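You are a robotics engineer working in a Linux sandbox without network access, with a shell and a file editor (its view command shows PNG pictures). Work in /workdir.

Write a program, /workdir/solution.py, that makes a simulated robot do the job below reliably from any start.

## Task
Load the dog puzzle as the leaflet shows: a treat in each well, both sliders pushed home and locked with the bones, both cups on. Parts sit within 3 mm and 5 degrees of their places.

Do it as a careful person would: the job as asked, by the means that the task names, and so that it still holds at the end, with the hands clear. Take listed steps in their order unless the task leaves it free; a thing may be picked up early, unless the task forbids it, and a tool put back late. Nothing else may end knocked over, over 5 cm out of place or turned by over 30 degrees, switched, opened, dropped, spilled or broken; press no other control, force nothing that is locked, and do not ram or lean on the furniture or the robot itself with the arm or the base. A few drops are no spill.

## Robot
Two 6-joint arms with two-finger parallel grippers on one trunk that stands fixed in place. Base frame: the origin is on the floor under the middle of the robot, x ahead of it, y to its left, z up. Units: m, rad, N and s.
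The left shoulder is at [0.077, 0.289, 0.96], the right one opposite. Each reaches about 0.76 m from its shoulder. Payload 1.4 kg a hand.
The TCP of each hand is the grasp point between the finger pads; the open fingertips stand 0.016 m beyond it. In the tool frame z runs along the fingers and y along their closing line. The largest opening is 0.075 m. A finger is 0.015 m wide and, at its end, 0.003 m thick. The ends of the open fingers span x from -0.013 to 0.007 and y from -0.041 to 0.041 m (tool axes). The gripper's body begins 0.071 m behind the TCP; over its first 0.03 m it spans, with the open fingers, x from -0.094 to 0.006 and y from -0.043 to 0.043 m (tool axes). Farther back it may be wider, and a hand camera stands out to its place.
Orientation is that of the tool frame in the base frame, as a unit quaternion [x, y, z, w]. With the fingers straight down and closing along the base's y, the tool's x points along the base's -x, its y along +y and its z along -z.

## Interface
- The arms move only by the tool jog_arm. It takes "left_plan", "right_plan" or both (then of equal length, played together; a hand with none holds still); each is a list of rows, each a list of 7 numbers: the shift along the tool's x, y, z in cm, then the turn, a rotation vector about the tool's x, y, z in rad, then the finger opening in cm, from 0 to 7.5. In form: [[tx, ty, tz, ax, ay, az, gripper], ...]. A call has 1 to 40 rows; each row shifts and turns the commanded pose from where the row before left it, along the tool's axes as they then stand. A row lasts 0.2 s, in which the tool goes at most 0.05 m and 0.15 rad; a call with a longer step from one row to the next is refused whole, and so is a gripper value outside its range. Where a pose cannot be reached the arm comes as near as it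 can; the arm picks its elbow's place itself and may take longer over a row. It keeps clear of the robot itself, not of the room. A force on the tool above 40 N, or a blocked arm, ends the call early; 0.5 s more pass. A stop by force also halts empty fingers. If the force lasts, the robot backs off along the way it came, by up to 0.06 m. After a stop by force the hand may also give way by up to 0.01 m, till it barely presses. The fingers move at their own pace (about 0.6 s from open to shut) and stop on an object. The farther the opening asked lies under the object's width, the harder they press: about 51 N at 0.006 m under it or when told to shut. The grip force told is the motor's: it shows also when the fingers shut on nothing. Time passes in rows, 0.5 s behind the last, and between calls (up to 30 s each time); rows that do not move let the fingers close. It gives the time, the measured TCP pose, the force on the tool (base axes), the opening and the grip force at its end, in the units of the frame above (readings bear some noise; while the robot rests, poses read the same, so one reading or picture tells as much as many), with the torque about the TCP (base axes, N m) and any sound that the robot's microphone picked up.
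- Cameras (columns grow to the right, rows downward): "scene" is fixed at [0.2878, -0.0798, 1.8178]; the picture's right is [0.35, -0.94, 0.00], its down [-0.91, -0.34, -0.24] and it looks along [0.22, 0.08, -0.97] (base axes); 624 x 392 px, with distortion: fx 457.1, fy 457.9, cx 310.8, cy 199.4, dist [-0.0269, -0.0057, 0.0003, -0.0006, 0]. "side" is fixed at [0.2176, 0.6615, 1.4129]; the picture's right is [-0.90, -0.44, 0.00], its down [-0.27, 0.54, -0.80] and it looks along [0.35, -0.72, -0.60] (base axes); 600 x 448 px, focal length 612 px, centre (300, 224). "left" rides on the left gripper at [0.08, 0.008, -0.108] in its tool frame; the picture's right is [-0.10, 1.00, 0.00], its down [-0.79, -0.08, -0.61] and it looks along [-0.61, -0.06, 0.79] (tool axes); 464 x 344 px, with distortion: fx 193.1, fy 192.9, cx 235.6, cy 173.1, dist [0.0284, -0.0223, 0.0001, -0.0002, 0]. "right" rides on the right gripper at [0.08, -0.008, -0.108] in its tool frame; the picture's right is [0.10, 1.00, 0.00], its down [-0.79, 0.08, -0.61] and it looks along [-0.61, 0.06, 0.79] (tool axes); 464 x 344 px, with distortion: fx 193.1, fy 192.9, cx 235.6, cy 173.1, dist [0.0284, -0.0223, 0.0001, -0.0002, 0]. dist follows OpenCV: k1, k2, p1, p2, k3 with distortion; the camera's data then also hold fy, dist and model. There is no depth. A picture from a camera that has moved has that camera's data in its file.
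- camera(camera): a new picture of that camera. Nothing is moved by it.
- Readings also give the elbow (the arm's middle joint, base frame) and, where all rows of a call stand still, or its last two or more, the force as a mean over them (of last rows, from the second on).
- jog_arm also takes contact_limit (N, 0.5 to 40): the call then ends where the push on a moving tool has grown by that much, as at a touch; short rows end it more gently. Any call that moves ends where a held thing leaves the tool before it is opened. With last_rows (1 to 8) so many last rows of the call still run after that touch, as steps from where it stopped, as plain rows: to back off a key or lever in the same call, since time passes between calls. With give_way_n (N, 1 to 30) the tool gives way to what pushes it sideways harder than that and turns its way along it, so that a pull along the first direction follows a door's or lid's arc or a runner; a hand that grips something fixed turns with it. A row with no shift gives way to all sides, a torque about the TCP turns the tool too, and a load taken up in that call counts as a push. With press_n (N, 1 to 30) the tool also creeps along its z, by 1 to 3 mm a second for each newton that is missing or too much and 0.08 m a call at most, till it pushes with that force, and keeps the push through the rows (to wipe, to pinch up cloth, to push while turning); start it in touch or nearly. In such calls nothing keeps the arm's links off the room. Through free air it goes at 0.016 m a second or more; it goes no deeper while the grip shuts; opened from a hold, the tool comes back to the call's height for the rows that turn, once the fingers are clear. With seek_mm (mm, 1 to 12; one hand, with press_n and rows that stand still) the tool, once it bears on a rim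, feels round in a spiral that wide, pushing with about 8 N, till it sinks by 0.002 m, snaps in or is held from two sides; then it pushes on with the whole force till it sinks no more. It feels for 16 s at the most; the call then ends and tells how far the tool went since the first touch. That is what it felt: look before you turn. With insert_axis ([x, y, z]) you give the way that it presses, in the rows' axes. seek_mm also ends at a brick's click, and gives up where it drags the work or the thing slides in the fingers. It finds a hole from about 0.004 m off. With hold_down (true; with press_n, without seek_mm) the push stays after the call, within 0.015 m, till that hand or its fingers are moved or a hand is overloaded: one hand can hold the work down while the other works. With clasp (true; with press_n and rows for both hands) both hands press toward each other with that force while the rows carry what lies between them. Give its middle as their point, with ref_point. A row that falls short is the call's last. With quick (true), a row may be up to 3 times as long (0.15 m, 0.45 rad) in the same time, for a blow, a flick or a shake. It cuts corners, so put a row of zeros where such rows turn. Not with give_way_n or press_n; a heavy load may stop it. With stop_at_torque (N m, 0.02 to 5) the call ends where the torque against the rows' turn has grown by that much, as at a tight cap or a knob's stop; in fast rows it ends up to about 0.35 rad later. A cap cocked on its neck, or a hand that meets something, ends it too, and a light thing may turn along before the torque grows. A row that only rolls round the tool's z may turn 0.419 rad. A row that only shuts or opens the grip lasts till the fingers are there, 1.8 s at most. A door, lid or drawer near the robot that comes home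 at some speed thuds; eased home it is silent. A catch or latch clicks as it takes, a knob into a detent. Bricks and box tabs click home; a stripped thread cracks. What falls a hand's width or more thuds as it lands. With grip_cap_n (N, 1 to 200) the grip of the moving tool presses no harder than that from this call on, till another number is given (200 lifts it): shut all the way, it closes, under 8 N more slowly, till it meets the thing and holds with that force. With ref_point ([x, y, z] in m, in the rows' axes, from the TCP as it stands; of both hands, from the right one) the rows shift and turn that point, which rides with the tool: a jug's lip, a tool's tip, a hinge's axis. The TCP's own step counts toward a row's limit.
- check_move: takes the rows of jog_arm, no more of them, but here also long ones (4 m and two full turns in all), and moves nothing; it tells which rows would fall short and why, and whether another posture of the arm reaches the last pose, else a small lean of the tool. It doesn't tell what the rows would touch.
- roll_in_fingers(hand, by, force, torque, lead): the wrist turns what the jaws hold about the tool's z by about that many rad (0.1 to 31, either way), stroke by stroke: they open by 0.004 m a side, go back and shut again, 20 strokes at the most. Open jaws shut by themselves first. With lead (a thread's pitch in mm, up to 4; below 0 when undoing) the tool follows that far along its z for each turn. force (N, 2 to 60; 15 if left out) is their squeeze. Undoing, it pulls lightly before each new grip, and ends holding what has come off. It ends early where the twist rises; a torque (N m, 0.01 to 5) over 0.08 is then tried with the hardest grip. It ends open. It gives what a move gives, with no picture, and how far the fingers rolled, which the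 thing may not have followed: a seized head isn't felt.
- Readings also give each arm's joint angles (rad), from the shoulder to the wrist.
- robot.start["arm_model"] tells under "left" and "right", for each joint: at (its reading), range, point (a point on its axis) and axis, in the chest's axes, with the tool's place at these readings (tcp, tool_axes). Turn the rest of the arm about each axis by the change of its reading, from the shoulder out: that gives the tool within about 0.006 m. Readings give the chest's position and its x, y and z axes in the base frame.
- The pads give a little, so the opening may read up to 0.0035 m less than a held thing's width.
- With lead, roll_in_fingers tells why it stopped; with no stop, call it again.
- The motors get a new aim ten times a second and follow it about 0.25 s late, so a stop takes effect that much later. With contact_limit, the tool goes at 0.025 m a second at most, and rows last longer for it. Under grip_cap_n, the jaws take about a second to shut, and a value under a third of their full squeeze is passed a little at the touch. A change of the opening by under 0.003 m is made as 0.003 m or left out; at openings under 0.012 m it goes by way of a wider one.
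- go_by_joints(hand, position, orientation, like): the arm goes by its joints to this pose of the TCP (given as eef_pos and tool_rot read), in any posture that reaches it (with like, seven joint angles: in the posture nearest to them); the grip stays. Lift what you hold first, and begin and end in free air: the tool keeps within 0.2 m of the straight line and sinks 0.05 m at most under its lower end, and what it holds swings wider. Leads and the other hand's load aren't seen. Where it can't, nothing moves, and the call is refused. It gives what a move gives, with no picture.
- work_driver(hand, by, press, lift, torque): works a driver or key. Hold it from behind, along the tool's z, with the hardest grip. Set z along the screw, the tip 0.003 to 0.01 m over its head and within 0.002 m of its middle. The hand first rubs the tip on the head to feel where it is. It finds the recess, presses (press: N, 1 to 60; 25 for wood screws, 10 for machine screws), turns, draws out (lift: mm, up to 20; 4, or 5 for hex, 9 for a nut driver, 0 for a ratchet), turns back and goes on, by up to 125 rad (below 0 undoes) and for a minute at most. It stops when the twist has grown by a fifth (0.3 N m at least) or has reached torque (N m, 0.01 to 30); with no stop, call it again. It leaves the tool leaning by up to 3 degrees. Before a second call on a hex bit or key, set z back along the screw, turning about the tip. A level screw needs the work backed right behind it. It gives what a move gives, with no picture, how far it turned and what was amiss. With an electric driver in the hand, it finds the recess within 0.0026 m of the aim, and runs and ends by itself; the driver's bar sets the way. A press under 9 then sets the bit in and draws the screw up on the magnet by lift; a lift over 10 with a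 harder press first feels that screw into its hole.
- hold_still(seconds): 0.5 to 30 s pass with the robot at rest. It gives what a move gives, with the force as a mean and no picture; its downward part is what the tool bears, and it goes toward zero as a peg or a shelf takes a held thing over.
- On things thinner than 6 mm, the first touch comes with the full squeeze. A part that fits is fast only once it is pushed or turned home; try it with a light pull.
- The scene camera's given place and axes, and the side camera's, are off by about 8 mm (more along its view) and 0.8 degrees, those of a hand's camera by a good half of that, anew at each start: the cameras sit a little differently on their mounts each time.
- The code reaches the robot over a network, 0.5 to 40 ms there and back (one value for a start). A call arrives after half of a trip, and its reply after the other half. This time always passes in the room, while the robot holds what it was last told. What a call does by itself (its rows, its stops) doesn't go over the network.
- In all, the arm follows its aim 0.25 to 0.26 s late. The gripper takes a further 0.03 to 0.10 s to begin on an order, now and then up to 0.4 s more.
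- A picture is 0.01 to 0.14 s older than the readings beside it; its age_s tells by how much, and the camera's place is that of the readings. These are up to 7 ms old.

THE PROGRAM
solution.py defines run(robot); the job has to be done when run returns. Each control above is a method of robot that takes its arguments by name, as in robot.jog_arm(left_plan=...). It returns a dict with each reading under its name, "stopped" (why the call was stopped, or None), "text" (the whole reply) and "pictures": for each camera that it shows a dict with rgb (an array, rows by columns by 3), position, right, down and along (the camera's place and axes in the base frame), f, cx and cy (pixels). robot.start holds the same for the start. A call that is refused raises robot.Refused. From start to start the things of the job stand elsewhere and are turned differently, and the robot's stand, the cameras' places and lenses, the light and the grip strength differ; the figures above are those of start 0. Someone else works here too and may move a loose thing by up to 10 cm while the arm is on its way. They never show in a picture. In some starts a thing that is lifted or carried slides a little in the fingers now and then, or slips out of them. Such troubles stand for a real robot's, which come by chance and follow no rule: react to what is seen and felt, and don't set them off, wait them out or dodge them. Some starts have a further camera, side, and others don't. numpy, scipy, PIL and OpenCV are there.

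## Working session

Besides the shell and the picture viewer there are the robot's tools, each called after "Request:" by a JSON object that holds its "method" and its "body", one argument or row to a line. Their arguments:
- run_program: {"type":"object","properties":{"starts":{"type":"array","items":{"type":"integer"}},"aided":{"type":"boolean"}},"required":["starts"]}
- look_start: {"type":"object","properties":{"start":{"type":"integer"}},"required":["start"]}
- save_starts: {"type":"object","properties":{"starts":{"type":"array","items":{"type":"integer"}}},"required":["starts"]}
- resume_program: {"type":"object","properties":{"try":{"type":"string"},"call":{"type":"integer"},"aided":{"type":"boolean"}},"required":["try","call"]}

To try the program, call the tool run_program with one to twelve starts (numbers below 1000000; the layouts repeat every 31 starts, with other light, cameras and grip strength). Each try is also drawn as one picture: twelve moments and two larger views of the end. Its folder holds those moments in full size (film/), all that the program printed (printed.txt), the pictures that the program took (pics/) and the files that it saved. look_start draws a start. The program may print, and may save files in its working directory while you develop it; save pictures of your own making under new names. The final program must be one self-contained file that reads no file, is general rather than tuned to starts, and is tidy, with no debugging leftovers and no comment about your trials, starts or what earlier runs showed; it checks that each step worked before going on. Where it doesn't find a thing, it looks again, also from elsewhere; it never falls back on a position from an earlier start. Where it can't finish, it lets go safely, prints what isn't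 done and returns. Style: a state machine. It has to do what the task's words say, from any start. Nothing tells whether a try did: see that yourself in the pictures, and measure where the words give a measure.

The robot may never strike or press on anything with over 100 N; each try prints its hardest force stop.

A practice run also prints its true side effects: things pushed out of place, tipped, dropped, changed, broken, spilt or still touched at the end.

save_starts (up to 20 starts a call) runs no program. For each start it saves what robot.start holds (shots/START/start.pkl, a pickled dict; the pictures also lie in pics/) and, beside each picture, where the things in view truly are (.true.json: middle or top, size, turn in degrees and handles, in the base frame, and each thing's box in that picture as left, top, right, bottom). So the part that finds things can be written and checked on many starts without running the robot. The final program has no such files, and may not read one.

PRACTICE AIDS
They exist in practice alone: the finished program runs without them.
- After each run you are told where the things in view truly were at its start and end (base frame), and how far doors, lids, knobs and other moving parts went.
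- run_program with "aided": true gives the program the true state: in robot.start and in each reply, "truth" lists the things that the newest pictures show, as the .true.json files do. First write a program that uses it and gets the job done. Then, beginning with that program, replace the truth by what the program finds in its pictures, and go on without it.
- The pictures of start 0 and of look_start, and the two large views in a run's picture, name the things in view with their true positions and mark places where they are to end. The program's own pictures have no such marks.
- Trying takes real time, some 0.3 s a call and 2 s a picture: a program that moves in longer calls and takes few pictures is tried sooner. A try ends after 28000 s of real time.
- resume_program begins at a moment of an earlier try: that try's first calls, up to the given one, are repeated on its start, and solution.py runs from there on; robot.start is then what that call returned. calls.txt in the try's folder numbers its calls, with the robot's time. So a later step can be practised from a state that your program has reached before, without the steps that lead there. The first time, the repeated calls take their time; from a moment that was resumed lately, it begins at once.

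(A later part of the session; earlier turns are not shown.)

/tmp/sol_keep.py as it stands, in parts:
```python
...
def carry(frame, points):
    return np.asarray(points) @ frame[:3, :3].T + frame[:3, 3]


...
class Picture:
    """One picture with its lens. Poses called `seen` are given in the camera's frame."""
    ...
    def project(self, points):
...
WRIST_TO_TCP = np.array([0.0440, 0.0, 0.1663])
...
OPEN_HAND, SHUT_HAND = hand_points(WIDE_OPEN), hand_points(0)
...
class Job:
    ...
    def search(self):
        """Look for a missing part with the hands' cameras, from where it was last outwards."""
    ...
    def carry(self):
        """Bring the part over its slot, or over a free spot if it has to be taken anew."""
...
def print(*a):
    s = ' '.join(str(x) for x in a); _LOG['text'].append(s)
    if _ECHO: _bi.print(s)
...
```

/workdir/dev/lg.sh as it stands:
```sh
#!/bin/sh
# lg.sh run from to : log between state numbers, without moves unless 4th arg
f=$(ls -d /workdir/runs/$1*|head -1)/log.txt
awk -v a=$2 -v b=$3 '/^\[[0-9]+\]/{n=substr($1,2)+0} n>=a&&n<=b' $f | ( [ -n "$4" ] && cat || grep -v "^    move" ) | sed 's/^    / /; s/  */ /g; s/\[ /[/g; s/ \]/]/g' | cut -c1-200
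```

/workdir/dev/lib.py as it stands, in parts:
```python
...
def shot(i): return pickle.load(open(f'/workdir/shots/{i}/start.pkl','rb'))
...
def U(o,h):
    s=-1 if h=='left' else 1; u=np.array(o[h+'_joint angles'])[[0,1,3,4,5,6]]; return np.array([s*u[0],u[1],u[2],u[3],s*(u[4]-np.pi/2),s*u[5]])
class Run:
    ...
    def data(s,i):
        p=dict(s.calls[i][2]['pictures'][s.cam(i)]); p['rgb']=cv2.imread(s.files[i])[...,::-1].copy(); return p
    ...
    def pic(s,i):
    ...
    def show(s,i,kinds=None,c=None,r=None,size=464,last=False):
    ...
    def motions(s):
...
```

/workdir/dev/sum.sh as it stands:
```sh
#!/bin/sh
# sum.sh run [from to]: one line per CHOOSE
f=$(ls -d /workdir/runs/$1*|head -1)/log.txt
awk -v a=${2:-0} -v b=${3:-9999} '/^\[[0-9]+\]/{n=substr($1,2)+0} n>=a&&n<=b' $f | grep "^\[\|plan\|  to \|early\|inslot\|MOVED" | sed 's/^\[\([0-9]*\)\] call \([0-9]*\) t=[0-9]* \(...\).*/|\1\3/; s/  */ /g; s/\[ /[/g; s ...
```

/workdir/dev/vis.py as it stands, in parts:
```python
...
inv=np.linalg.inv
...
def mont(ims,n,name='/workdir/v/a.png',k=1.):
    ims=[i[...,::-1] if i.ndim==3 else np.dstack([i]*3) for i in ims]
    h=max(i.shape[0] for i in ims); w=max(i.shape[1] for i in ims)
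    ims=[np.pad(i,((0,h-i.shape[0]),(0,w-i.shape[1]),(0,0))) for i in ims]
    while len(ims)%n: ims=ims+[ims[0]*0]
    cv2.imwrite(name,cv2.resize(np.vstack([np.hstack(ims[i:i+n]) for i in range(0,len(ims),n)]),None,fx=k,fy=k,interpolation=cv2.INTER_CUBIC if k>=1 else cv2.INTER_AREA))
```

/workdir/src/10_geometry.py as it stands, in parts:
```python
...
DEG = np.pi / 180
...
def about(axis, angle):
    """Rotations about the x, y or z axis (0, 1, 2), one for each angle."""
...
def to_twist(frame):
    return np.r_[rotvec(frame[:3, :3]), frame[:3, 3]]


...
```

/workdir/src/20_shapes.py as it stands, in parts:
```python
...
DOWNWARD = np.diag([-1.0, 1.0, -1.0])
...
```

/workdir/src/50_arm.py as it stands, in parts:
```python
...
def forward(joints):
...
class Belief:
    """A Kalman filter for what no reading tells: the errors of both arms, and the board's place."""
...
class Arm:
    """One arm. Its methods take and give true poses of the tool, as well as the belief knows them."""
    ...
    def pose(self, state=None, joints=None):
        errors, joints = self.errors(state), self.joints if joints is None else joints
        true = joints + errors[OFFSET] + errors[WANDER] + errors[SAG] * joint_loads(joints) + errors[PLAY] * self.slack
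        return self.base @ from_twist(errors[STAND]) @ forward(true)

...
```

```bash
cd /workdir/dev && sh lg.sh 014_start13 14 36 m; sh lg.sh 014_start22 23 27 m; ls ../runs/014_start22/film; cat tr.py
```

```text
[14] call 53 t=114 GRASP
 grip 39.0 -> 40.6 F 0.0
 move l to [420.7 -102.2 762.4] err [0.8 1.7 0.2] 0.27deg F [0.3, 0.1, 0.4] op 40.6
 pic 56 no board
 track treat [424.3 -106.6] ok 70 m0.61 n1 [-0.6 0.8 -0.] tilt 0.0
 grip 0.0 -> 20.7 F 7.5
[15] call 59 t=124 LIFT
 move l to [421.7 -101. 823.6] err [0.7 0.4 -0.3] 0.19deg F [0.6, -0.5, -0.9] op 20.7
 pic 60 no board
 held 49 m0.67 n2 [-0.3 3.7 0. 0.5 0.2 -1.2]
[16] call 61 t=127 CARRY
 !! stopped stopped in row 15 (left hand): the held thing left the tool; the commanded pose is now the measured one
carry ended early: stopped in row 15 (left hand): the held thing left the tool; the commanded pose is now the measured one
[17] call 62 t=132 RECOVER
[18] call 63 t=132 SURVEY
 move l to [280.1 430.8 956.6] err [1.1 0. 0.7] 0.34deg F [0.2, 0.6, -1.1] op 0.0
 board [474.6 183.5] -81.7 tray [500. -130.] s(492,-200)0.98 s(492,-64)0.96 b(662,-189)0.80 b(481,-133)0.74 c(566,-72)0.64 c(566,-192)0.62 t(425,-158)0.81 t(410,-213)0.74 t(282,-48)0.71 t(738,8)0.68 t
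[19] call 65 t=139 CHOOSE
 plan 2.5 left treat [282.4 -48. 740.] tilt 0 yaw -60 w 23 
[20] call 65 t=139 APPROACH
 move l to [281.1 -45.8 828.9] err [1. 0.1 -0.7] 0.11deg F [0.4, 0.5, -0.3] op 74.9
 pic 66 no board
 track treat [282.4 -48.] ok 57 m0.69 n1 [-2.6 -0.2 0.] tilt 0.0
 plan 1.8 left treat [279.8 -48.2 740.] tilt 0 yaw -60 w 23 
[21] call 67 t=151 GRASP
 grip 39.0 -> 39.0 F 0.1
 move l to [278.5 -46. 757.9] err [-0.7 0.6 0.9] 0.18deg F [0.7, 0.0, 0.8] op 39.0
 pic 69 no board
 track treat [279.8 -48.2] NO 36 m0.10 n12 [0. 0. 0.] tilt 0.0
grasp ended early: the treat is not between the fingers
[22] call 70 t=157 RECOVER
 move l to [277.8 -45.4 822.] err [-0.4 -0.1 -0.5] 0.31deg F [0.2, -0.6, -1.0] op 39.0
[23] call 71 t=160 SURVEY
 move l to [280.8 430. 956.5] err [1. -1.4 -0.1] 0.30deg F [0.1, 0.4, 0.6] op 39.0
 board [474.6 183.5] -81.7 tray [500. -130.] s(492,-200)0.98 s(492,-64)0.96 b(662,-189)0.80 b(481,-133)0.74 c(566,-72)0.64 c(566,-192)0.62 t(236,-3)0.82 t(422,-158)0.81 t(409,-213)0.74 t(738,-109)0.68
[24] call 73 t=167 CHOOSE
 plan 2.5 left treat [236. -3.2 740.] tilt 0 yaw -60 w 23 
[25] call 73 t=167 APPROACH
 move l to [234.7 -1. 828.9] err [1. -1.7 -0.8] 0.37deg F [0.5, -0.8, 0.6] op 74.9
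 pic 74 no board
 track treat [236. -3.2] ok 56 m0.68 n1 [-1.2 -1.1 0.] tilt 0.0
 plan 1.7 left treat [234.8 -4.3 740.] tilt 0 yaw -60 w 23 
[26] call 75 t=178 GRASP
 grip 39.0 -> 37.8 F 0.0
 move l to [233.6 -2.1 757.9] err [0.3 0.9 0.8] 0.26deg F [-0.1, -0.1, 0.4] op 37.8
 pic 78 no board
 track treat [234.8 -4.3] ok 68 m0.50 n1 [1.3 1.1 0.] tilt 0.0
 grip 0.0 -> 21.1 F 6.4
[27] call 81 t=188 LIFT
 move l to [233.4 -1.1 823.2] err [0.3 -0.2 -0.8] 0.27deg F [-0.7, 0.4, -0.2] op 21.1
 pic 82 no board
 held 48 m0.67 n2 [-0. 4.4 0. -0.4 0.2 -0.1]
[28] call 83 t=191 CARRY
 move l to [435.8 91.6 819.9] err [-0.3 1.8 -0.9] 0.18deg F [-1.6, 0.7, -0.4] op 21.1
 pic 84 board 351 0.93 jump 0.19deg 0.8mm
 held 21 m0.32 n14 [0.1 -26.2 -0. 1.1 -0.1 0.4]
 to right treat in cup well
[29] call 85 t=195 INSERT
 move l to [413.7 104.2 784.3] err [44.4 -23.7 -9.5] 13.85deg F [-1.1, 1.1, 12.4] op 21.1
 pic 86 board 255 0.89 jump 4.07deg 20.7mm BOARD MOVED 14
 held 37 m0.44 n14 [0. 17.5 -0. -0.5 -0.1 -0.7] off [3.5 0.7 -3.8 0.9 -0.9 -9.2]
 !! stopped stopped in row 3 (left hand): the force on the tool passed its limit at 40 N (the readings are from after the stop); the commanded pose is now the measured one
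insert ended early: stopped in row 3 (left hand): the force on the tool passed its limit at 40 N (the readings are from after the stop); the commanded pose is now the measured one
[30] call 88 t=202 RECOVER
[31] call 88 t=202 LIFT
 move l to [463.6 79.8 822.5] err [0.9 -0.6 -32.9] 0.70deg F [-0.8, 0.8, -1.1] op 21.1
 pic 90 board 292 0.92 jump 1.83deg 9.4mm BOARD MOVED 7
 held 30 m0.47 n14 [0. 0. -0. -0.2 -0.1 -0.1] off [0. -1.4 -5.7 3.5 -7.9 2.4]
[32] call 91 t=206 CARRY
 move l to [469.4 77. 822.4] err [5.5 -3.3 -26.7] 0.64deg F [-0.9, 0.8, 0.1] op 21.1
 move l to [278.4 41.8 819.6] err [-1. -0.1 0.5] 0.29deg F [-0.1, -0.9, -0.8] op 21.1
 pic 93 board 217 0.88 jump 0.32deg 3.9mm
 held 44 m0.61 n1 [-0. 0. 0. 0.2 0.1 0.4]
 to [280. 40. 740.]
[33] call 94 t=214 SET_DOWN
 move l to [278.5 41.6 765.] err [-1.2 -0.7 1.1] 0.17deg F [0.7, -0.5, 0.5] op 21.1
 move l to [278.5 41.6 754.] err [-0.5 -0.6 1.9] 0.30deg F [0.1, 0.5, 2.8] op 21.1
[34] call 96 t=219 RELEASE
 grip 29.0 -> 29.3 F 0.0
 move l to [277.6 41.6 822.7] err [-0.4 0.1 -0.7] 0.26deg F [-0.7, 0.6, -0.5] op 29.3
[35] call 98 t=223 CHOOSE
 plan 1.7 left treat [279.1 40.1 740.] tilt 0 yaw -50 w 23 
[36] call 98 t=223 APPROACH
 move l to [277.5 42. 828.9] err [0.1 -0.1 0.] 0.42deg F [1.0, -0.5, 0.5] op 74.9
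 pic 99 board 214 0.89 jump 0.24deg 0.7mm
 track treat [279.1 40.1] ok 55 m0.50 n12 [-0.9 -0.8 0.] tilt 0.0
 plan 1.7 left treat [278.2 39.3 740.] tilt 0 yaw -50 w 23 
[23] call 105 t=213 CHOOSE
[24] call 105 t=213 INSPECT
 move r to [219.7 183.6 823.8] err [4. -0.2 3.7] 2.63deg F [0.3, -6.3, 0.4] op 74.8
 pic 106 board 210 0.91 jump 0.50deg 2.4mm
 inslot right treat in channel well m0.78 [0. -0. -0. -0. -2.8 -0.] seats True slant 7
[25] call 107 t=218 CENTRE
centre ended early: right hand out of reach, approached as far as the arm can
[26] call 108 t=220 RECOVER
[27] call 109 t=221 SURVEY
survey ended early: right hand out of reach, approached as far as the arm can
00_0s.png
01_18s.png
02_42s.png
03_68s.png
04_85s.png
05_102s.png
06_113s.png
07_135s.png
08_159s.png
09_190s.png
10_223s.png
11_247s.png
# tr.py run from to kind : truth of that kind (board frame) per hand picture, nearest to the hand
from lib import *
R=Run(sys.argv[1]); a,b=int(sys.argv[2]),int(sys.argv[3]); B=None
for i in R.idx:
    T=R.calls[i][2].get('truth') or []
    for t in T:
        if 'board' in t['name']: B=flat(*t['centre'][:2],.774,t['yaw']*DEG)
    if not a<=i<=b or R.cam(i)=='scene': continue
    e=np.array(R.reply(i)[R.cam(i)+'_eef_pos']); C=[t for t in T if sys.argv[4] in t['name']]
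    if not C: print(i,'-'); continue
    t=min(C,key=lambda t:norm(t['centre']-e))
    print(i,'base',np.array(t['centre'])*1000,'board',(carry(inv(B),np.array(t['centre']))*1000).round(1),'yaw %.0f'%(wrap(t['yaw']*DEG-yaw_of(B),np.pi)/DEG),'tilt',t['tilt'],'foot %.0f'%(t['foot_top_z'][0]*1000-774))
```

View /workdir/runs/014_start22/film.png

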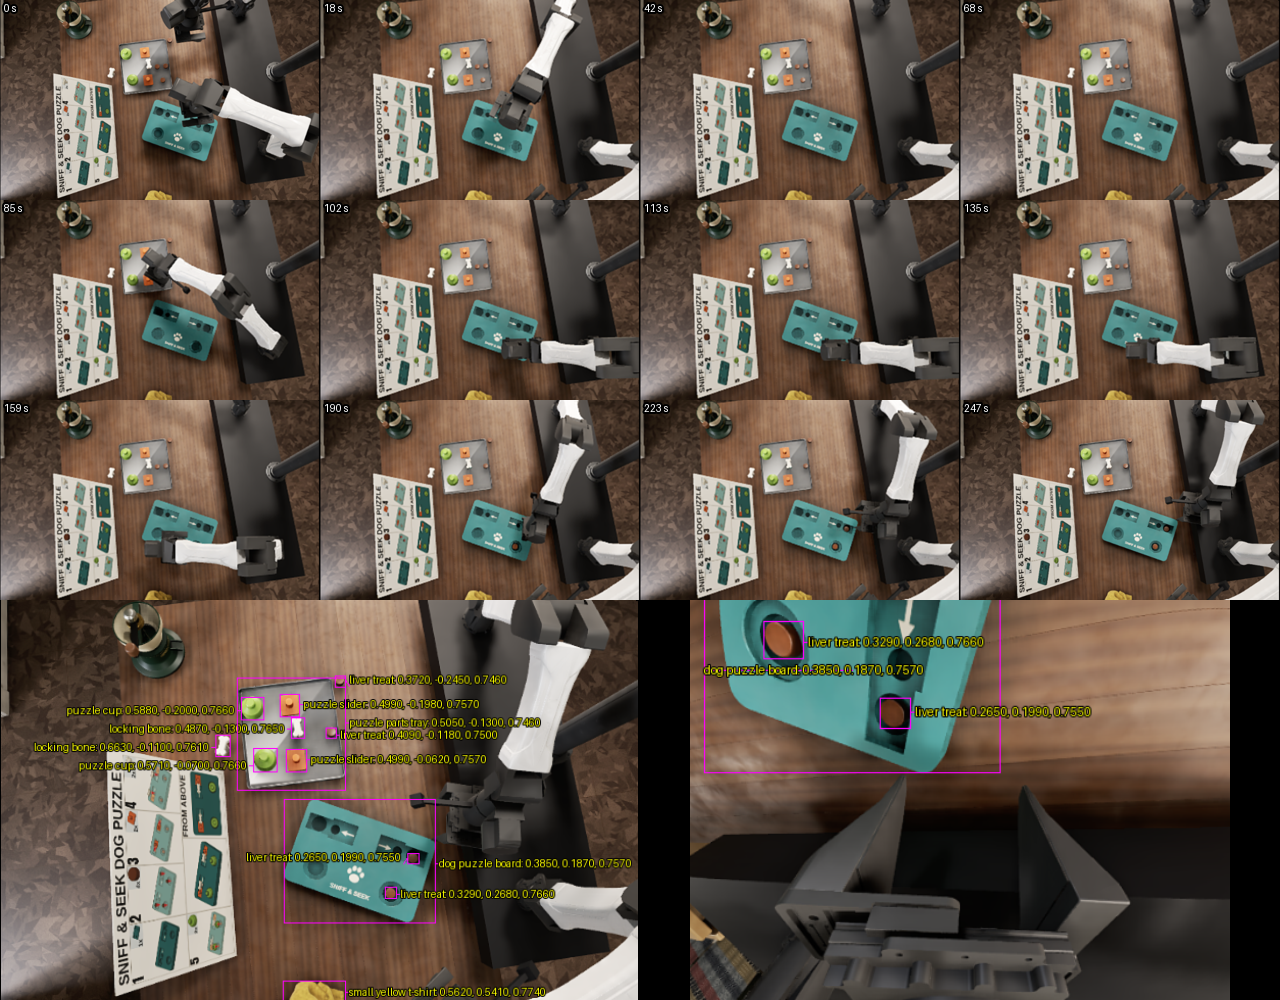

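```bash
cd /workdir/dev && python3 tr.py 014_start13 55 95 treat; python3 - <<'E'
from lib import *
R=Run('014_start22')
for i in range(100,118):
    n,k,o=R.calls[i]
    if n!='camera': print(i,n,U(o,'right'),o['right_eef_pos'],o['right_elbow'],o['stopped'],[ (x,o[x]) for x in o if 'reach' in x])
R=Run('014_start13')
mont([R.show(i,r=70,last=True,size=300) for i in (82,84,86,90)]+[cv2.resize(R.data(i)['rgb'],(400,300))[:,50:350] for i in (66,69)],3)
E
```

```text
56 base [ 431. -104.  750.] board [279.4 -88.7 -24. ] yaw -8 tilt 0 foot -30
60 base [ 433. -102.  812.] board [277.7 -86.5  38. ] yaw -8 tilt 0 foot 32
66 base [288. -45. 746.] board [ 201.  -222.1  -28. ] yaw -27 tilt 0 foot -34
69 base [242.  -1. 746.] board [ 151.1 -261.6  -28. ] yaw -19 tilt 0 foot -34
74 base [242.  -1. 746.] board [ 151.1 -261.6  -28. ] yaw -19 tilt 0 foot -34
78 base [242.  -1. 746.] board [ 151.1 -261.6  -28. ] yaw -19 tilt 0 foot -34
82 base [242.  -2. 812.] board [ 152.1 -261.7   38. ] yaw -19 tilt 0 foot 32
84 base [446.  94. 809.] board [ 85.4 -46.3  35. ] yaw 9 tilt 5 foot 28
86 base [465.  85. 767.] board [ 88.4 -48.1  -7. ] yaw 5 tilt 5 foot -14
90 base [479.  79. 778.] board [ 92.9 -43.5   4. ] yaw 3 tilt 1 foot -2
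93 base [286.  42. 810.] board [  78.7 -239.5   36. ] yaw -16 tilt 1 foot 30
101 jog_arm [ 1.2   1.03  1.03  0.7  -0.01 -0.04] [0.2564, 0.2011, 0.7926] [0.1498, -0.0701, 1.095] None []
102 jog_arm [ 1.19  1.04  1.01  0.72 -0.01 -0.05] [0.2611, 0.1999, 0.793] [0.1518, -0.07, 1.0939] None []
103 jog_arm [ 1.19  1.04  1.02  0.71 -0.   -0.05] [0.2615, 0.1986, 0.7902] [0.1519, -0.0698, 1.093] None []
104 jog_arm [ 1.19  1.01  0.93  0.84 -0.   -0.05] [0.2629, 0.199, 0.8298] [0.151, -0.0739, 1.1011] None []
105 jog_arm [ 1.39  0.95  1.04  1.07  0.14 -1.87] [0.2182, 0.1931, 0.8369] [0.1029, -0.069, 1.1139] None []
107 jog_arm [ 1.35  0.96  1.02  1.03  0.13 -1.52] [0.237, 0.1863, 0.8367] [0.1131, -0.0699, 1.112] None [('right hand out of reach, approached as far as the arm can', "row 5 (row 5: the arm would meet the robot's body; short by 0.002 m and 0.052 rad)")]
108 go_by_joints [ 1.35  0.96  1.02  1.03  0.13 -1.52] [0.2367, 0.1863, 0.8364] [0.1121, -0.0701, 1.1109] None []
109 jog_arm [ 1.36  0.84  1.23  0.94  0.13 -1.52] [0.2267, 0.1649, 0.8405] [0.106, -0.088, 1.136] None [('right hand out of reach, approached as far as the arm can', "row 2 (row 2: the arm would meet the robot's body; short by 0.008 m and 0.0 rad)")]
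110 go_by_joints [ 1.36  0.84  1.23  0.94  0.13 -1.52] [0.2271, 0.1645, 0.8395] [0.106, -0.088, 1.136] None []
111 jog_arm [ 1.36  0.8   1.3   0.91  0.13 -1.51] [0.2239, 0.1571, 0.8416] [0.1039, -0.0949, 1.1442] None [('right hand out of reach, approached as far as the arm can', "row 2 (row 2: the arm would meet the robot's body; short by 0.022 m and 0.0 rad)")]
112 go_by_joints [ 1.36  0.8   1.3   0.91  0.13 -1.51] [0.2247, 0.157, 0.8417] [0.1041, -0.0959, 1.144] None []
113 jog_arm [ 1.36  0.8   1.3   0.9   0.13 -1.51] [0.2239, 0.157, 0.8413] [0.104, -0.0949, 1.1441] None [('right hand out of reach, approached as far as the arm can', "row 1 (row 1: the arm would meet the robot's body; short by 0.022 m and 0.0 rad)")]
114 go_by_joints [ 1.36  0.8   1.3   0.9   0.13 -1.51] [0.2242, 0.1569, 0.8412] [0.104, -0.0949, 1.1441] None []
115 jog_arm [ 1.36  0.77  1.35  0.88  0.13 -1.51] [0.2222, 0.1514, 0.8432] [0.102, -0.1009, 1.1499] None [('right hand out of reach, approached as far as the arm can', "row 1 (row 1: the arm would meet the robot's body; short by 0.015 m and 0.0 rad)")]
116 go_by_joints [ 1.36  0.77  1.35  0.88  0.13 -1.51] [0.223, 0.1511, 0.8422] [0.103, -0.101, 1.15] None []
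117 jog_arm [ 1.36  0.76  1.37  0.86  0.13 -1.51] [0.2218, 0.15, 0.8434] [0.1021, -0.1031, 1.1519] None [('right hand out of reach, approached as far as the arm can', "row 1 (row 1: the arm would meet the robot's body; short by 0.01 m and 0.0 rad)")]
```

View /workdir/start0/pics/000_scene.png

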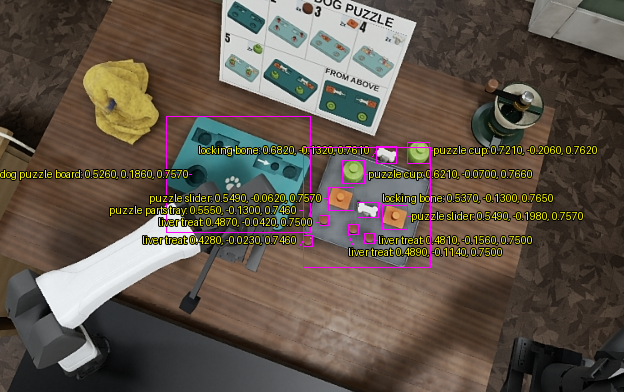

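View /workdir/v/a.png

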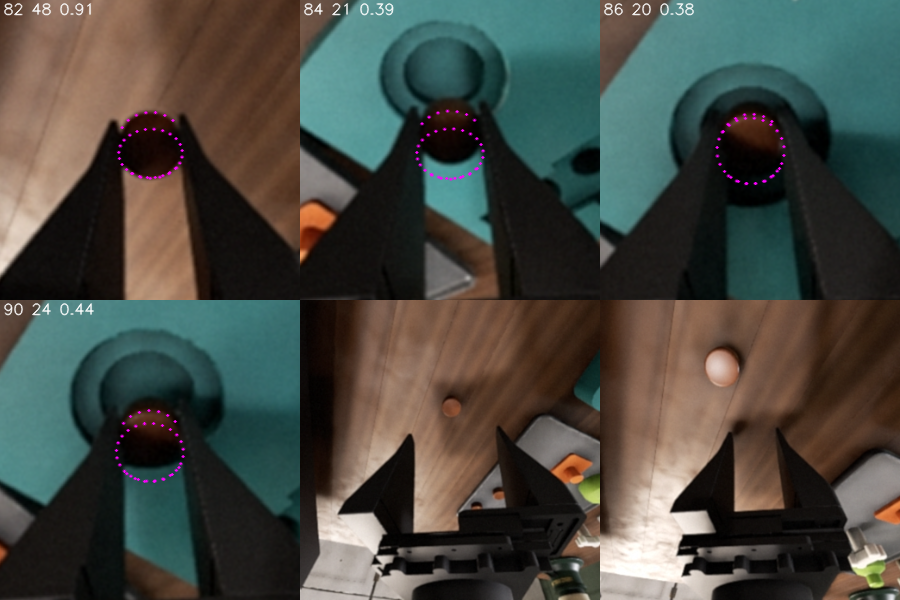

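```bash
cd /workdir/dev && python3 - <<'E'
from lib import *
S=shot(0); p=Picture(S['pictures']['scene'])
im=np.asarray(S['pictures']['scene']['rgb']).copy()
out=[]
R=Run('014_start22'); 
for q,im in [(p,im),(Picture(S['pictures']['side']),np.asarray(S['pictures']['side']['rgb']).copy()),(R.pic(106),R.data(106)['rgb'])]:
    im=np.clip((im/255.)**.55*255,0,255).astype(np.uint8)
    for x,z,c in [(.15,.9,(255,0,0)),(.15,.8,(0,255,0)),(.17,.74,(0,0,255))]:
        P=np.c_[np.full(60,x),np.linspace(-.5,.5,60),np.full(60,z)]; Q=carry(inv(q.camera),P)
        for u in q.project(Q[Q[:,2]>.03]): cv2.circle(im,tuple(np.clip(u,-1e4,1e4).astype(int)),1,c,-1)
    out.append(cv2.resize(im,(600,420)))
mont(out,2)
print(S['arm_model']['left']['point'])
E
grep -h "track bone" ../runs/014*/log.txt | awk '{for(i=1;i<=NF;i++) if($i ~ /^m[-0-9]/) print substr($i,2)}' | sort -n | awk '{a[NR]=$1} END{print NR, a[1],a[int(NR*.05)],a[int(NR*.1)],a[int(NR*.2)],a[int(NR*.3)],a[int(NR*.5)],a[int(NR*.9)]}'; sh sum.sh 011_start2 | tail -8; sh sum.sh 013_start0 | tail -6
```

```text
[[0.06, 0.3, -0.0409], [0.0765, 0.2887, 0.0], [0.0765, 0.2887, 0.0], [0.1555, 0.2349, 0.2461], [0.3639, 0.0929, 0.2491], [0.3971, 0.0703, 0.1754], [0.3645, 0.0922, 0.1398]]
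181 0.04 0.44 0.48 0.52 0.55 0.65 0.80
80CHO 1.1 L slider [319.9 -0.3 740 ] t7 y-60 w 17 |81APP 0.5 L slider [319.8 -1.4 740 ] t7 y-60 w 17 |82GRA LIF CAR to L slider|85INS REL
87CHO|88INS m0.80 [0 0 0.1 56.8 0.6 0 ] True|89PUS|90INS m0.71 [-1.8 -0.1 -0.3 -0.1 -3.2 1.6] False m0.89 [-0.4 0.5 -0.1 0.7 -1.7 1.1] True
91CHO 4.6 L bone [482.9 -31.] t21 y-0 w 45 |92APP 4.1 L bone [483.1 -30.9] t21 y-0 w 45 |93GRA LIF CAR to R bone|96INS REL
98CHO|99INS m0.71 [0 0 0.7 -0.4 -0.4 0 ] True
100CHO 11.0 R bone [656.8 -105.6 740 ] t42 y40 w 45 |101APP 11.0 R bone [660 -104.4 740 ] t42 y37 w 45 |102GRAgrasp: the bone is not between the fingers|103REC|104SUR
105CHO 12.4 R bone [687.2 -96. 740 ] t42 y30 w 45 |106APP|107SUR
108CHO|109SEA|110FIN

124CHO 14.5 R bone [674.4 -131.2 740 ] t42 y-10 w 45 |125APP 14.3 R bone [675.1 -131.9 739.9] t42 y-6 w 45 |126GRA LIF CAR to [280 0] SET REL
131CHO 3.5 L bone [280.1 1. 740 ] t14 y-90 w 45 |132APP 3.1 L bone [279.3 9.9 740 ] t14 y-86 w 45 |133GRA LIF CAR to L bone|136INS LIF CAR to L bone|139INS REL
141CHO|142INS m0.72 [0 0 -0.5 -0.1 -1.1 0 ] True
143CHO|144SUR
145CHO|146SEA|147FIN
```

View /workdir/v/a.png

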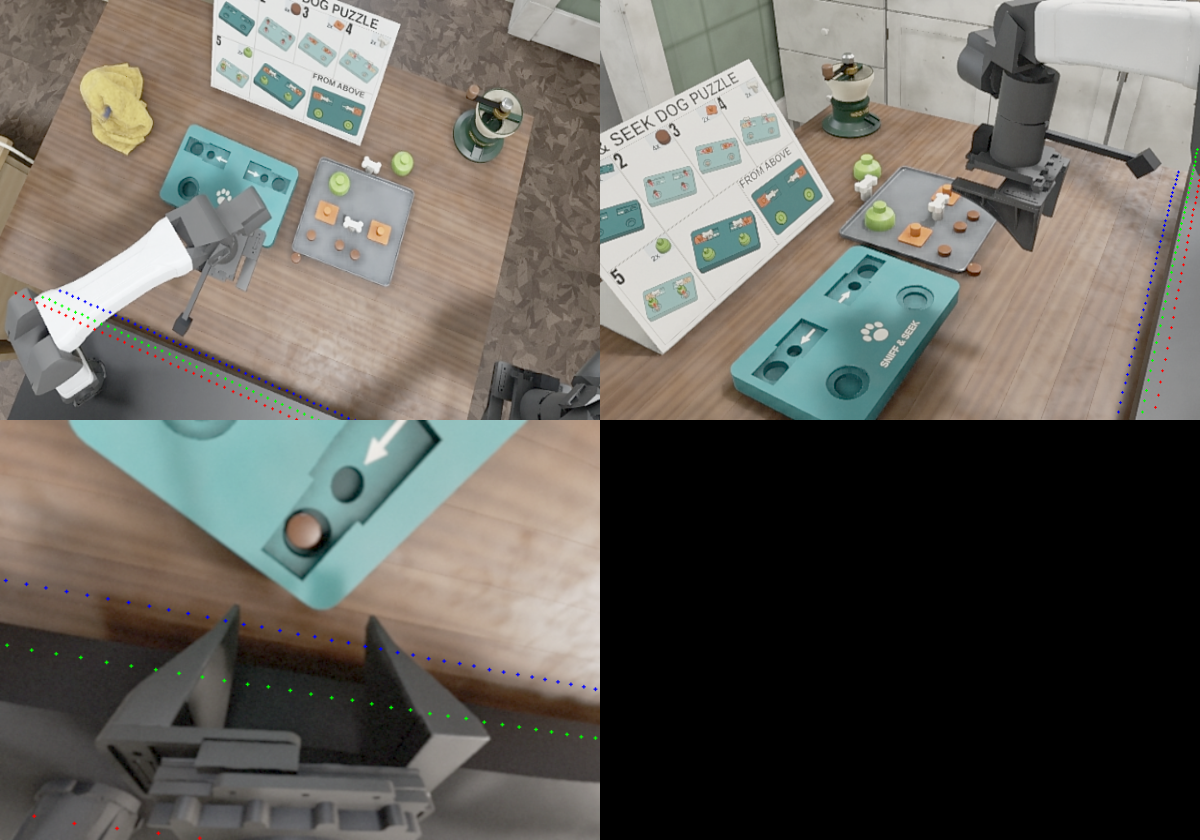

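```bash
cd /workdir && cat src/10_geometry.py src/20_shapes.py src/30_picture.py src/50_arm.py > solution.py && cat >> solution.py <<'E'

import re, pickle
def run(robot):
    B = Belief(); out = []; first = True
    for side in ("left", "right"):
        arm = Arm(robot, side, B); now = arm.base @ forward(arm.joints)
        for y in (0.2, 0.05) if side == "left" else (0.15, 0.0, -0.2):
            for yaw in (-90, -45, 0, 45, 90):
                for z, tilt in ((0.76, 0), (0.80, 0), (0.84, 0), (0.9, 0), (0.78, 28)):
                    M = about(2, yaw * DEG) @ about(1, -tilt * DEG) @ DOWNWARD
                    F = [now, pose(now[:3, :3], (0.36, y, 0.9))] + [pose(M, (x, y, z)) for x in np.arange(0.36, 0.13, -0.01)]
                    F = np.array(F); rows = [to_twist(s) for s in inv(F[:-1]) @ F[1:]]
                    plan = [[*map(float, np.r_[100 * r[3:], r[:3]]), 7.5] for r in rows]
                    try: o = robot.check_move(**{side + "_plan": plan})
                    except robot.Refused as e: o = {"text": str(e)}
                    out.append((side, y, yaw, z, tilt, F, o["text"]))
    pickle.dump(out, open("cm.pkl", "wb")); print(out[0][-1][:700]); print(" " * 1200)
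E
```

```text
(no output)
```

Request:
{"method": "run_program", "body": {
  "starts": [22],
  "aided": true
}}

```text
start 22: the program ran to its end; ended at 4 s after 125 calls; force stops 0; side effects: none; picture: runs/017_start22/film.png
truly, at the start (base frame, m): dog puzzle board middle [0.385, 0.187, 0.757], turned 154.0 degrees; liver treat middle [0.431, -0.052, 0.75], turned -90.0 degrees; liver treat middle [0.449, -0.12, 0.75], turned 89.0 degrees; liver treat middle [0.409, -0.118, 0.75], turned 15.0 degrees; liver treat middle [0.372, -0.245, 0.746], turned -172.0 degrees; puzzle slider middle [0.499, -0.062, 0.757], turned -90.0 degrees; puzzle cup middle [0.571, -0.07, 0.766], turned -90.0 degrees; locking bone middle [0.487, -0.13, 0.765], turned -90.0 degrees; puzzle slider middle [0.499, -0.198, 0.757], turned -90.0 degrees; puzzle cup middle [0.588, -0.2, 0.766], turned -116.0 degrees; locking bone middle [0.663, -0.11, 0.761], turned 71.0 degrees; puzzle parts tray middle [0.505, -0.13, 0.746], turned -90.0 degrees
truly, at the end (base frame, m): dog puzzle board middle [0.385, 0.187, 0.757], turned 154.0 degrees; liver treat middle [0.431, -0.052, 0.75], turned -90.0 degrees; liver treat middle [0.449, -0.12, 0.75], turned 89.0 degrees; liver treat middle [0.409, -0.118, 0.75], turned 15.0 degrees; liver treat middle [0.372, -0.245, 0.746], turned -172.0 degrees; puzzle slider middle [0.499, -0.062, 0.757], turned -90.0 degrees; puzzle cup middle [0.571, -0.07, 0.766], turned -90.0 degrees; locking bone middle [0.487, -0.13, 0.765], turned -90.0 degrees; puzzle slider middle [0.499, -0.198, 0.757], turned -90.0 degrees; puzzle cup middle [0.588, -0.2, 0.766], turned -116.0 degrees; locking bone middle [0.663, -0.11, 0.761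], turned 71.0 degrees; puzzle parts tray middle [0.505, -0.13, 0.746], turned -90.0 degrees
left hand would fall short: row 16, 17, 18, 19, 20, 21, 22, 23, 24 (row 16: the arm would meet the robot's body; short by 0.008 m and 0.0 rad; no clear posture reaches the last pose from here)
```

```bash
cd /workdir/dev && python3 - <<'E'
from lib import *
import re
D=pickle.load(open('../runs/017_start22/cm.pkl','rb')); last=None
for side,y,yaw,z,tilt,F,t in D:
    m=re.search(r"\(row (\d+): ([^;]*)",t)
    if (side,y,yaw)!=last: print(); print(side[0],y,yaw,end=': ')
    last=(side,y,yaw)
    if not m: print('ok',end=' | '); continue
    k=int(m[1]); P=carry(F[k],OPEN_HAND); w=carry(F[k],-WRIST_TO_TCP)
    lo=P[P[:,2]<.89]
    print(f"{'B' if 'body' in m[2] else m[2][:8]} tcp{F[k][0,3]*1000:.0f} min{P[:,0].min()*1000:.0f}@{P[P[:,0].argmin(),2]*1000:.0f}",end=' | ')
E
```

```text
l 0.2 -90: B tcp220 min149@818 | B tcp220 min149@858 | B tcp200 min129@898 | ok | B tcp220 min149@860 | 
l 0.2 -45: B tcp210 min120@880 | B tcp210 min120@920 | B tcp190 min100@960 | B tcp170 min80@1020 | B tcp260 min139@836 | 
l 0.2 0: B tcp180 min74@880 | B tcp160 min54@920 | B tcp160 min54@960 | ok | B tcp300 min151@836 | 
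l 0.2 45: B tcp200 min110@880 | B tcp200 min110@920 | B tcp190 min100@960 | B tcp140 min50@1020 | B tcp270 min149@836 | 
l 0.2 90: B tcp220 min149@818 | B tcp220 min149@858 | B tcp200 min129@898 | B tcp180 min109@958 | joint 6  tcp340 min269@860 | 
l 0.05 -90: B tcp220 min149@818 | B tcp220 min149@858 | B tcp200 min129@898 | ok | B tcp220 min149@860 | 
l 0.05 -45: B tcp210 min120@880 | B tcp210 min120@920 | B tcp190 min100@960 | ok | B tcp260 min139@836 | 
l 0.05 0: B tcp160 min54@880 | B tcp160 min54@920 | B tcp160 min54@960 | ok | B tcp300 min151@836 | 
l 0.05 45: B tcp200 min110@880 | B tcp200 min110@920 | B tcp190 min100@960 | ok | B tcp270 min149@836 | 
l 0.05 90: joint 6  tcp360 min290@818 | joint 6  tcp360 min290@858 | joint 6  tcp360 min290@898 | joint 6  tcp360 min290@958 | joint 6  tcp360 min290@860 | 
r 0.15 -90: the arm  tcp360 min254@1020 | the arm  tcp360 min254@1020 | the arm  tcp360 min254@1020 | the arm  tcp360 min254@1020 | the arm  tcp360 min254@1020 | 
r 0.15 -45: the arm  tcp360 min254@1020 | the arm  tcp360 min254@1020 | the arm  tcp360 min254@1020 | the arm  tcp360 min254@1020 | the arm  tcp360 min254@1020 | 
r 0.15 0: the arm  tcp360 min254@1020 | the arm  tcp360 min254@1020 | the arm  tcp360 min254@1020 | the arm  tcp360 min254@1020 | the arm  tcp360 min254@1020 | 
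r 0.15 45: the arm  tcp360 min254@1020 | the arm  tcp360 min254@1020 | the arm  tcp360 min254@1020 | the arm  tcp360 min254@1020 | the arm  tcp360 min254@1020 | 
r 0.15 90: the arm  tcp360 min254@1020 | the arm  tcp360 min254@1020 | the arm  tcp360 min254@1020 | the arm  tcp360 min254@1020 | the arm  tcp360 min254@1020 | 
r 0.0 -90: joint 6  tcp360 min290@818 | joint 6  tcp360 min290@858 | joint 6  tcp360 min290@898 | joint 6  tcp360 min290@958 | the arm  tcp360 min290@860 | 
r 0.0 -45: B tcp200 min110@880 | B tcp200 min110@920 | B tcp190 min100@960 | the arm  tcp240 min150@1020 | the arm  tcp360 min239@836 | 
r 0.0 0: B tcp160 min54@880 | the arm  tcp270 min164@920 | the arm  tcp330 min224@960 | the arm  tcp330 min224@1020 | the arm  tcp360 min211@836 | 
r 0.0 45: the arm  tcp360 min270@880 | the arm  tcp360 min270@920 | the arm  tcp360 min270@960 | the arm  tcp360 min270@1020 | the arm  tcp360 min239@836 | 
r 0.0 90: the arm  tcp360 min290@818 | the arm  tcp360 min290@858 | the arm  tcp360 min290@898 | the arm  tcp360 min290@958 | B tcp220 min149@860 | 
r -0.2 -90: B tcp220 min149@818 | B tcp220 min149@858 | B tcp200 min129@898 | B tcp180 min109@958 | joint 6  tcp340 min269@860 | 
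r -0.2 -45: B tcp200 min110@880 | B tcp200 min110@920 | B tcp190 min100@960 | B tcp140 min50@1020 | B tcp270 min149@836 | 
r -0.2 0: B tcp180 min74@880 | B tcp160 min54@920 | B tcp160 min54@960 | ok | B tcp300 min151@836 | 
r -0.2 45: B tcp210 min120@880 | B tcp210 min120@920 | B tcp190 min100@960 | B tcp170 min80@1020 | B tcp260 min139@836 | 
r -0.2 90: B tcp220 min149@818 | B tcp220 min149@858 | B tcp200 min129@898 | ok | B tcp220 min149@860 | 
```

```bash
cd /workdir/dev && sh sum.sh 014_start20 | tail -22 | cut -c1-260; tail -22 ../runs/016_start20/solution.py | cut -c1-220; tail -c 1500 ../runs/016_start20/printed.txt; tail -4 ../runs/014_start20/log.txt | cut -c1-400
```

```text
116CHO|117SUR
118CHO|119SEA BOARD MOVED 4
120CHO 7.9 R bone [588.3 -130.3] t21 y-1 w 45 |121APP 7.9 R bone [595.8 -131.3] t21 y-1 w 45 |122GRA LIF CAR to [280 -40] SET REL
127CHO 3.4 L bone [281.5 -38.6 740 ] t14 y-90 w 45 |128APP 2.8 L bone [281.7 -37.5 740 ] t14 y-89 w 45 |129GRA LIF CAR to R bone|132INS REL
134CHO|135INS m0.73 [0 0 -0.3 -0.4 -1.2 0 ] True
136CHO 4.6 R cup [609. -70.9 744.1] t28 y20 w 18 |137APP|138SUR
139CHO 6.2 R cup [605.6 -65.6] t28 y40 w 18 |140APPapproach: stopped in row 34 (R hand): the arm was blocked; the commanded pose is now the measured one|141REC|142SUR
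143CHO 6.2 R cup [605.6 -65.6] t28 y40 w 18 |144APP|145SUR
146CHO 8.0 R cup [605.6 -65.6] t28 y0 w 18 |147APPapproach: stopped in row 31 (R hand): the arm was blocked; the commanded pose is now the measured one|148REC|149SUR
150CHO 8.0 R cup [605.6 -65.6] t28 y0 w 18 |151APPapproach: stopped in row 31 (R hand): the arm was blocked; the commanded pose is now the measured one|152REC|153SUR
154CHO 8.0 R cup [605.6 -65.6] t28 y0 w 18 |155APPapproach: stopped in row 31 (R hand): the arm was blocked; the commanded pose is now the measured one|156REC|157SUR
158CHO 8.0 R cup [605.6 -65.6] t28 y0 w 18 |159APPapproach: stopped in row 31 (R hand): the arm was blocked; the commanded pose is now the measured one|160REC|161SUR
162CHO 8.0 R cup [605.6 -65.6] t28 y0 w 18 |163APPapproach: stopped in row 31 (R hand): the arm was blocked; the commanded pose is now the measured one|164REC|165SUR
166CHO 8.0 R cup [605.6 -65.6] t28 y0 w 18 |167APPapproach: stopped in row 31 (R hand): the arm was blocked; the commanded pose is now the measured one|168REC|169SUR
170CHO 8.0 R cup [605.6 -65.6] t28 y0 w 18 |171APPapproach: stopped in row 31 (R hand): the arm was blocked; the commanded pose is now the measured one|172REC|173SUR
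174CHO 8.0 R cup [605.6 -65.6] t28 y0 w 18 |175APPapproach: stopped in row 31 (R hand): the arm was blocked; the commanded pose is now the measured one|176REC|177SUR
178CHO 8.0 R cup [605.6 -65.6] t28 y0 w 18 |179APP|180SUR
181CHO 8.7 R cup [704.8 -200 740 ] t42 y10 w 18 |182APP|183SUR
184CHO 10.8 R cup [605.6 -65.6] t28 y50 w 18 |185APPapproach: stopped in row 36 (R hand): the arm was blocked; the commanded pose is now the measured one|186REC|187SUR
188CHO 10.8 R cup [605.6 -65.6] t28 y50 w 18 |189APPapproach: stopped in row 36 (R hand): the arm was blocked; the commanded pose is now the measured one|190REC|191SUR
192CHO 10.8 R cup [605.6 -65.6] t28 y50 w 18 |193APPapproach: stopped in row 36 (R hand): the arm was blocked; the commanded pose is now the measured one|194REC|195SUR|196FIN

import numpy as np, time, cv2
def cup(robot):
    p=robot.camera(camera='right')['pictures']['right']; r=np.asarray(p['rgb']).astype(float)[:200,170:300]
    m=(r[...,1]>r[...,2]*1.8)&(r[...,1]>r[...,0]*1.05)&(r[...,1]>50)
    n,l,s,c=cv2.connectedComponentsWithStats(m.astype(np.uint8)); k=1+s[1:,4].argmax()
    return '%.0f/%.0f'%(c[k][1],s[k,4]**.5)
def run(robot):
    out=[]
    for k in range(14): out.append(cup(robot)); time.sleep(.15)
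    print(' '.join(out)); out=[]
    for k in range(8): o=robot.hold_still(seconds=1); out.append(cup(robot))
    print(' '.join(out),o['right_joint angles']); out=[]
    for k in range(4):
        o=robot.jog_arm(right_plan=[[.15,0,-.1,0,0,0,7.5]]*4); out=[]
        for k in range(6): out.append(cup(robot)); time.sleep(.3)
        print(' '.join(out),o['right_joint angles'])
136/54 128/55 125/55 114/56 105/57 99/57 99/57 99/57 99/57 99/57 99/57 99/57 99/57 99/57
98/57 98/57 98/58 97/58 97/58 97/58 96/58 96/58 [0.414, 1.08, 0.0, 0.75, 0.661, 1.464, -0.25]
103/57 103/57 103/57 103/57 103/57 103/57 [0.412, 1.047, 0.0, 0.826, 0.632, 1.463, -0.25]
105/56 105/56 105/55 105/56 105/56 105/55 [0.412, 1.002, 0.0, 0.908, 0.592, 1.464, -0.25]
109/54 109/54 109/54 109/54 109/54 109/54 [0.408, 0.967, 0.0, 0.983, 0.553, 1.463, -0.25]
114/52 114/52 114/52 114/52 114/52 114/52 [0.407, 0.927, 0.0, 1.058, 0.518, 1.463, -0.25]
left [[-18.7, 8.1, -3.9, 25.6, -6.7, 41.0], [0.0, 0.0, -0.0, -0.0, -0.0, -0.0], [0.0, 5.6, 28.9, 16.7, 1.9, 0.0], [2.0, 0.5, 0.1, 0.4, 1.2, 0.6], [-2.8, -18.2, -0.2, -6.1, 7.4, -2.9], [-1.1, -10.5, -8.7, -0.1, 1.1, 1.7]] [  0.1  -4.5  22.3 -19.9  -4.   -0.2   2.5   7.7   2.4   3.8   3.5   2.8]
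right [[-14.8, -6.8, -38.1, 194.6, -39.6, -19.3], [-0.0, -0.0, 0.0, 0.0, -0.0, 0.0], [0.0, 21.5, 21.7, 13.6, 11.6, 0.0], [2.6, 1.7, 0.6, 1.1, 1.2, 1.0], [-7.9, 1.3, -0.3, 11.8, -4.0, -13.3], [-3.2, 3.1, 2.6, -2.2, 0.5, 1.9]] [ 0.3 -1.7 -0.5  2.4 -0.2  1.8  2.4  2.8  2.8  3.3  3.6  2.5]
END truth BAD t1 t1 t2 t2 s1/0 s0/0 b0/0 b0/0 c387/0!z-24t0 c228/0!z-24t0
END cpu 160s clock 1299.3 calls 527 pics 162
```

```bash
cd /workdir/dev && grep -l "_RESUME" * 2>/dev/null; grep -n "^\[13[4-9]\]\|^\[14[0-1]\]" ../runs/014_start20/log.txt; sh lg.sh 014_start20 136 141 m | cut -c1-170; python3 - <<'E'
from lib import *
R=Run('014_start20')
for i,h,A,q0,q1,o in R.motions():
    if 440<i<465 and h=='right': print(i,len(A),q0,'->',A[-1],q1,np.abs(np.diff(A,axis=0)).max(0),o['stopped'] and o['stopped'][:30])
E
```

```text
devtail.py
737:[134] call 446 t=970 CHOOSE
738:[135] call 446 t=970 INSPECT
742:[136] call 448 t=972 CHOOSE
744:[137] call 448 t=972 APPROACH
749:[138] call 451 t=985 SURVEY
753:[139] call 454 t=994 CHOOSE
755:[140] call 454 t=994 APPROACH
758:[141] call 455 t=1006 RECOVER
[136] call 448 t=972 CHOOSE
 plan 4.6 right cup [609. -70.9 744.1] tilt 28 yaw 20 w 18 
[137] call 448 t=972 APPROACH
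 move l to [271.1 438. 954.2] err [1.1 -1.9 0.9] 0.37deg F [-0.1, 0.5, -0.4] op 75.0
 move r to [602.8 -73.2 831.5] err [-3.5 -6.4 -12.6] 1.88deg F [5.4, 2.5, 0.1] op 75.0
 pic 450 no board
 track cup [609. -70.9] NO 50 m0.03 n12 [0. 0. 0.] tilt 0.0
[138] call 451 t=985 SURVEY
 move r to [599.3 -79.6 824.7] err [0.2 0.7 3.2] 0.19deg F [1.3, 0.0, 0.6] op 75.0
 move r to [262.8 -417.7 957.1] err [0.1 1. -0.8] 0.53deg F [-0.7, 0.4, -0.8] op 75.0
 board [468.6 186.6] -77.9 tray [540. -130.] c(606,-66)0.85 c(705,-200)0.70 b(778,-330)0.50 t(886,83)0.76 t(879,-379)0.67 t(873,-45)0.54
[139] call 454 t=994 CHOOSE
 plan 6.2 right cup [605.6 -65.6 744.] tilt 28 yaw 40 w 18 
[140] call 454 t=994 APPROACH
 !! stopped stopped in row 34 (right hand): the arm was blocked; the commanded pose is now the measured one
approach ended early: stopped in row 34 (right hand): the arm was blocked; the commanded pose is now the measured one
[141] call 455 t=1006 RECOVER
 move r to [588. -76.4 825.7] err [10.6 4.6 21.6] 3.33deg F [-0.2, -0.2, -0.9] op 75.0
449 33 [-0.55 -0.01  1.9   1.1   0.    0.01] -> [0.42 1.06 0.78 0.62 0.06 0.07] [0.42 1.08 0.79 0.63 0.06 0.07] [0.06 0.1  0.16 0.07 0.01 0.01] None
451 6 [0.42 1.08 0.79 0.63 0.06 0.07] -> [0.42 1.07 0.77 0.65 0.06 0.07] [0.42 1.07 0.76 0.66 0.06 0.07] [0.   0.   0.01 0.01 0.   0.  ] None
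452 33 [0.42 1.07 0.76 0.66 0.06 0.07] -> [-0.55 -0.01  1.9   1.1  -0.   -0.  ] [-0.55 -0.01  1.91  1.09  0.   -0.  ] [0.06 0.1  0.16 0.06 0.01 0.01] None
454 35 [-0.55 -0.01  1.91  1.09  0.   -0.  ] -> [ 0.42  1.08  0.75  0.66 -0.1  -0.24] [ 0.41  1.1   0.77  0.68 -0.11 -0.25] [0.05 0.1  0.16 0.06 0.01 0.01] stopped in row 34 (right hand)
457 36 [ 0.41  1.08  0.68  0.73 -0.11 -0.25] -> [-0.56 -0.01  1.9   1.11  0.01  0.  ] [-0.56 -0.01  1.9   1.1   0.   -0.  ] [0.05 0.1  0.16 0.06 0.01 0.02] None
459 36 [-0.56 -0.01  1.9   1.1   0.   -0.  ] -> [ 0.42  1.08  0.75  0.66 -0.1  -0.24] [ 0.41  1.08  0.75  0.66 -0.11 -0.25] [0.05 0.1  0.16 0.06 0.01 0.02] None
461 36 [ 0.41  1.08  0.75  0.66 -0.11 -0.25] -> [-0.56 -0.01  1.9   1.1   0.    0.  ] [-0.56 -0.01  1.9   1.09  0.    0.  ] [0.05 0.1  0.16 0.06 0.01 0.02] None
463 32 [-0.56 -0.01  1.9   1.09  0.    0.  ] -> [0.46 1.11 0.67 0.72 0.24 0.42] [0.46 1.13 0.72 0.72 0.24 0.43] [0.07 0.1  0.16 0.07 0.02 0.03] stopped in row 31 (right hand)
```

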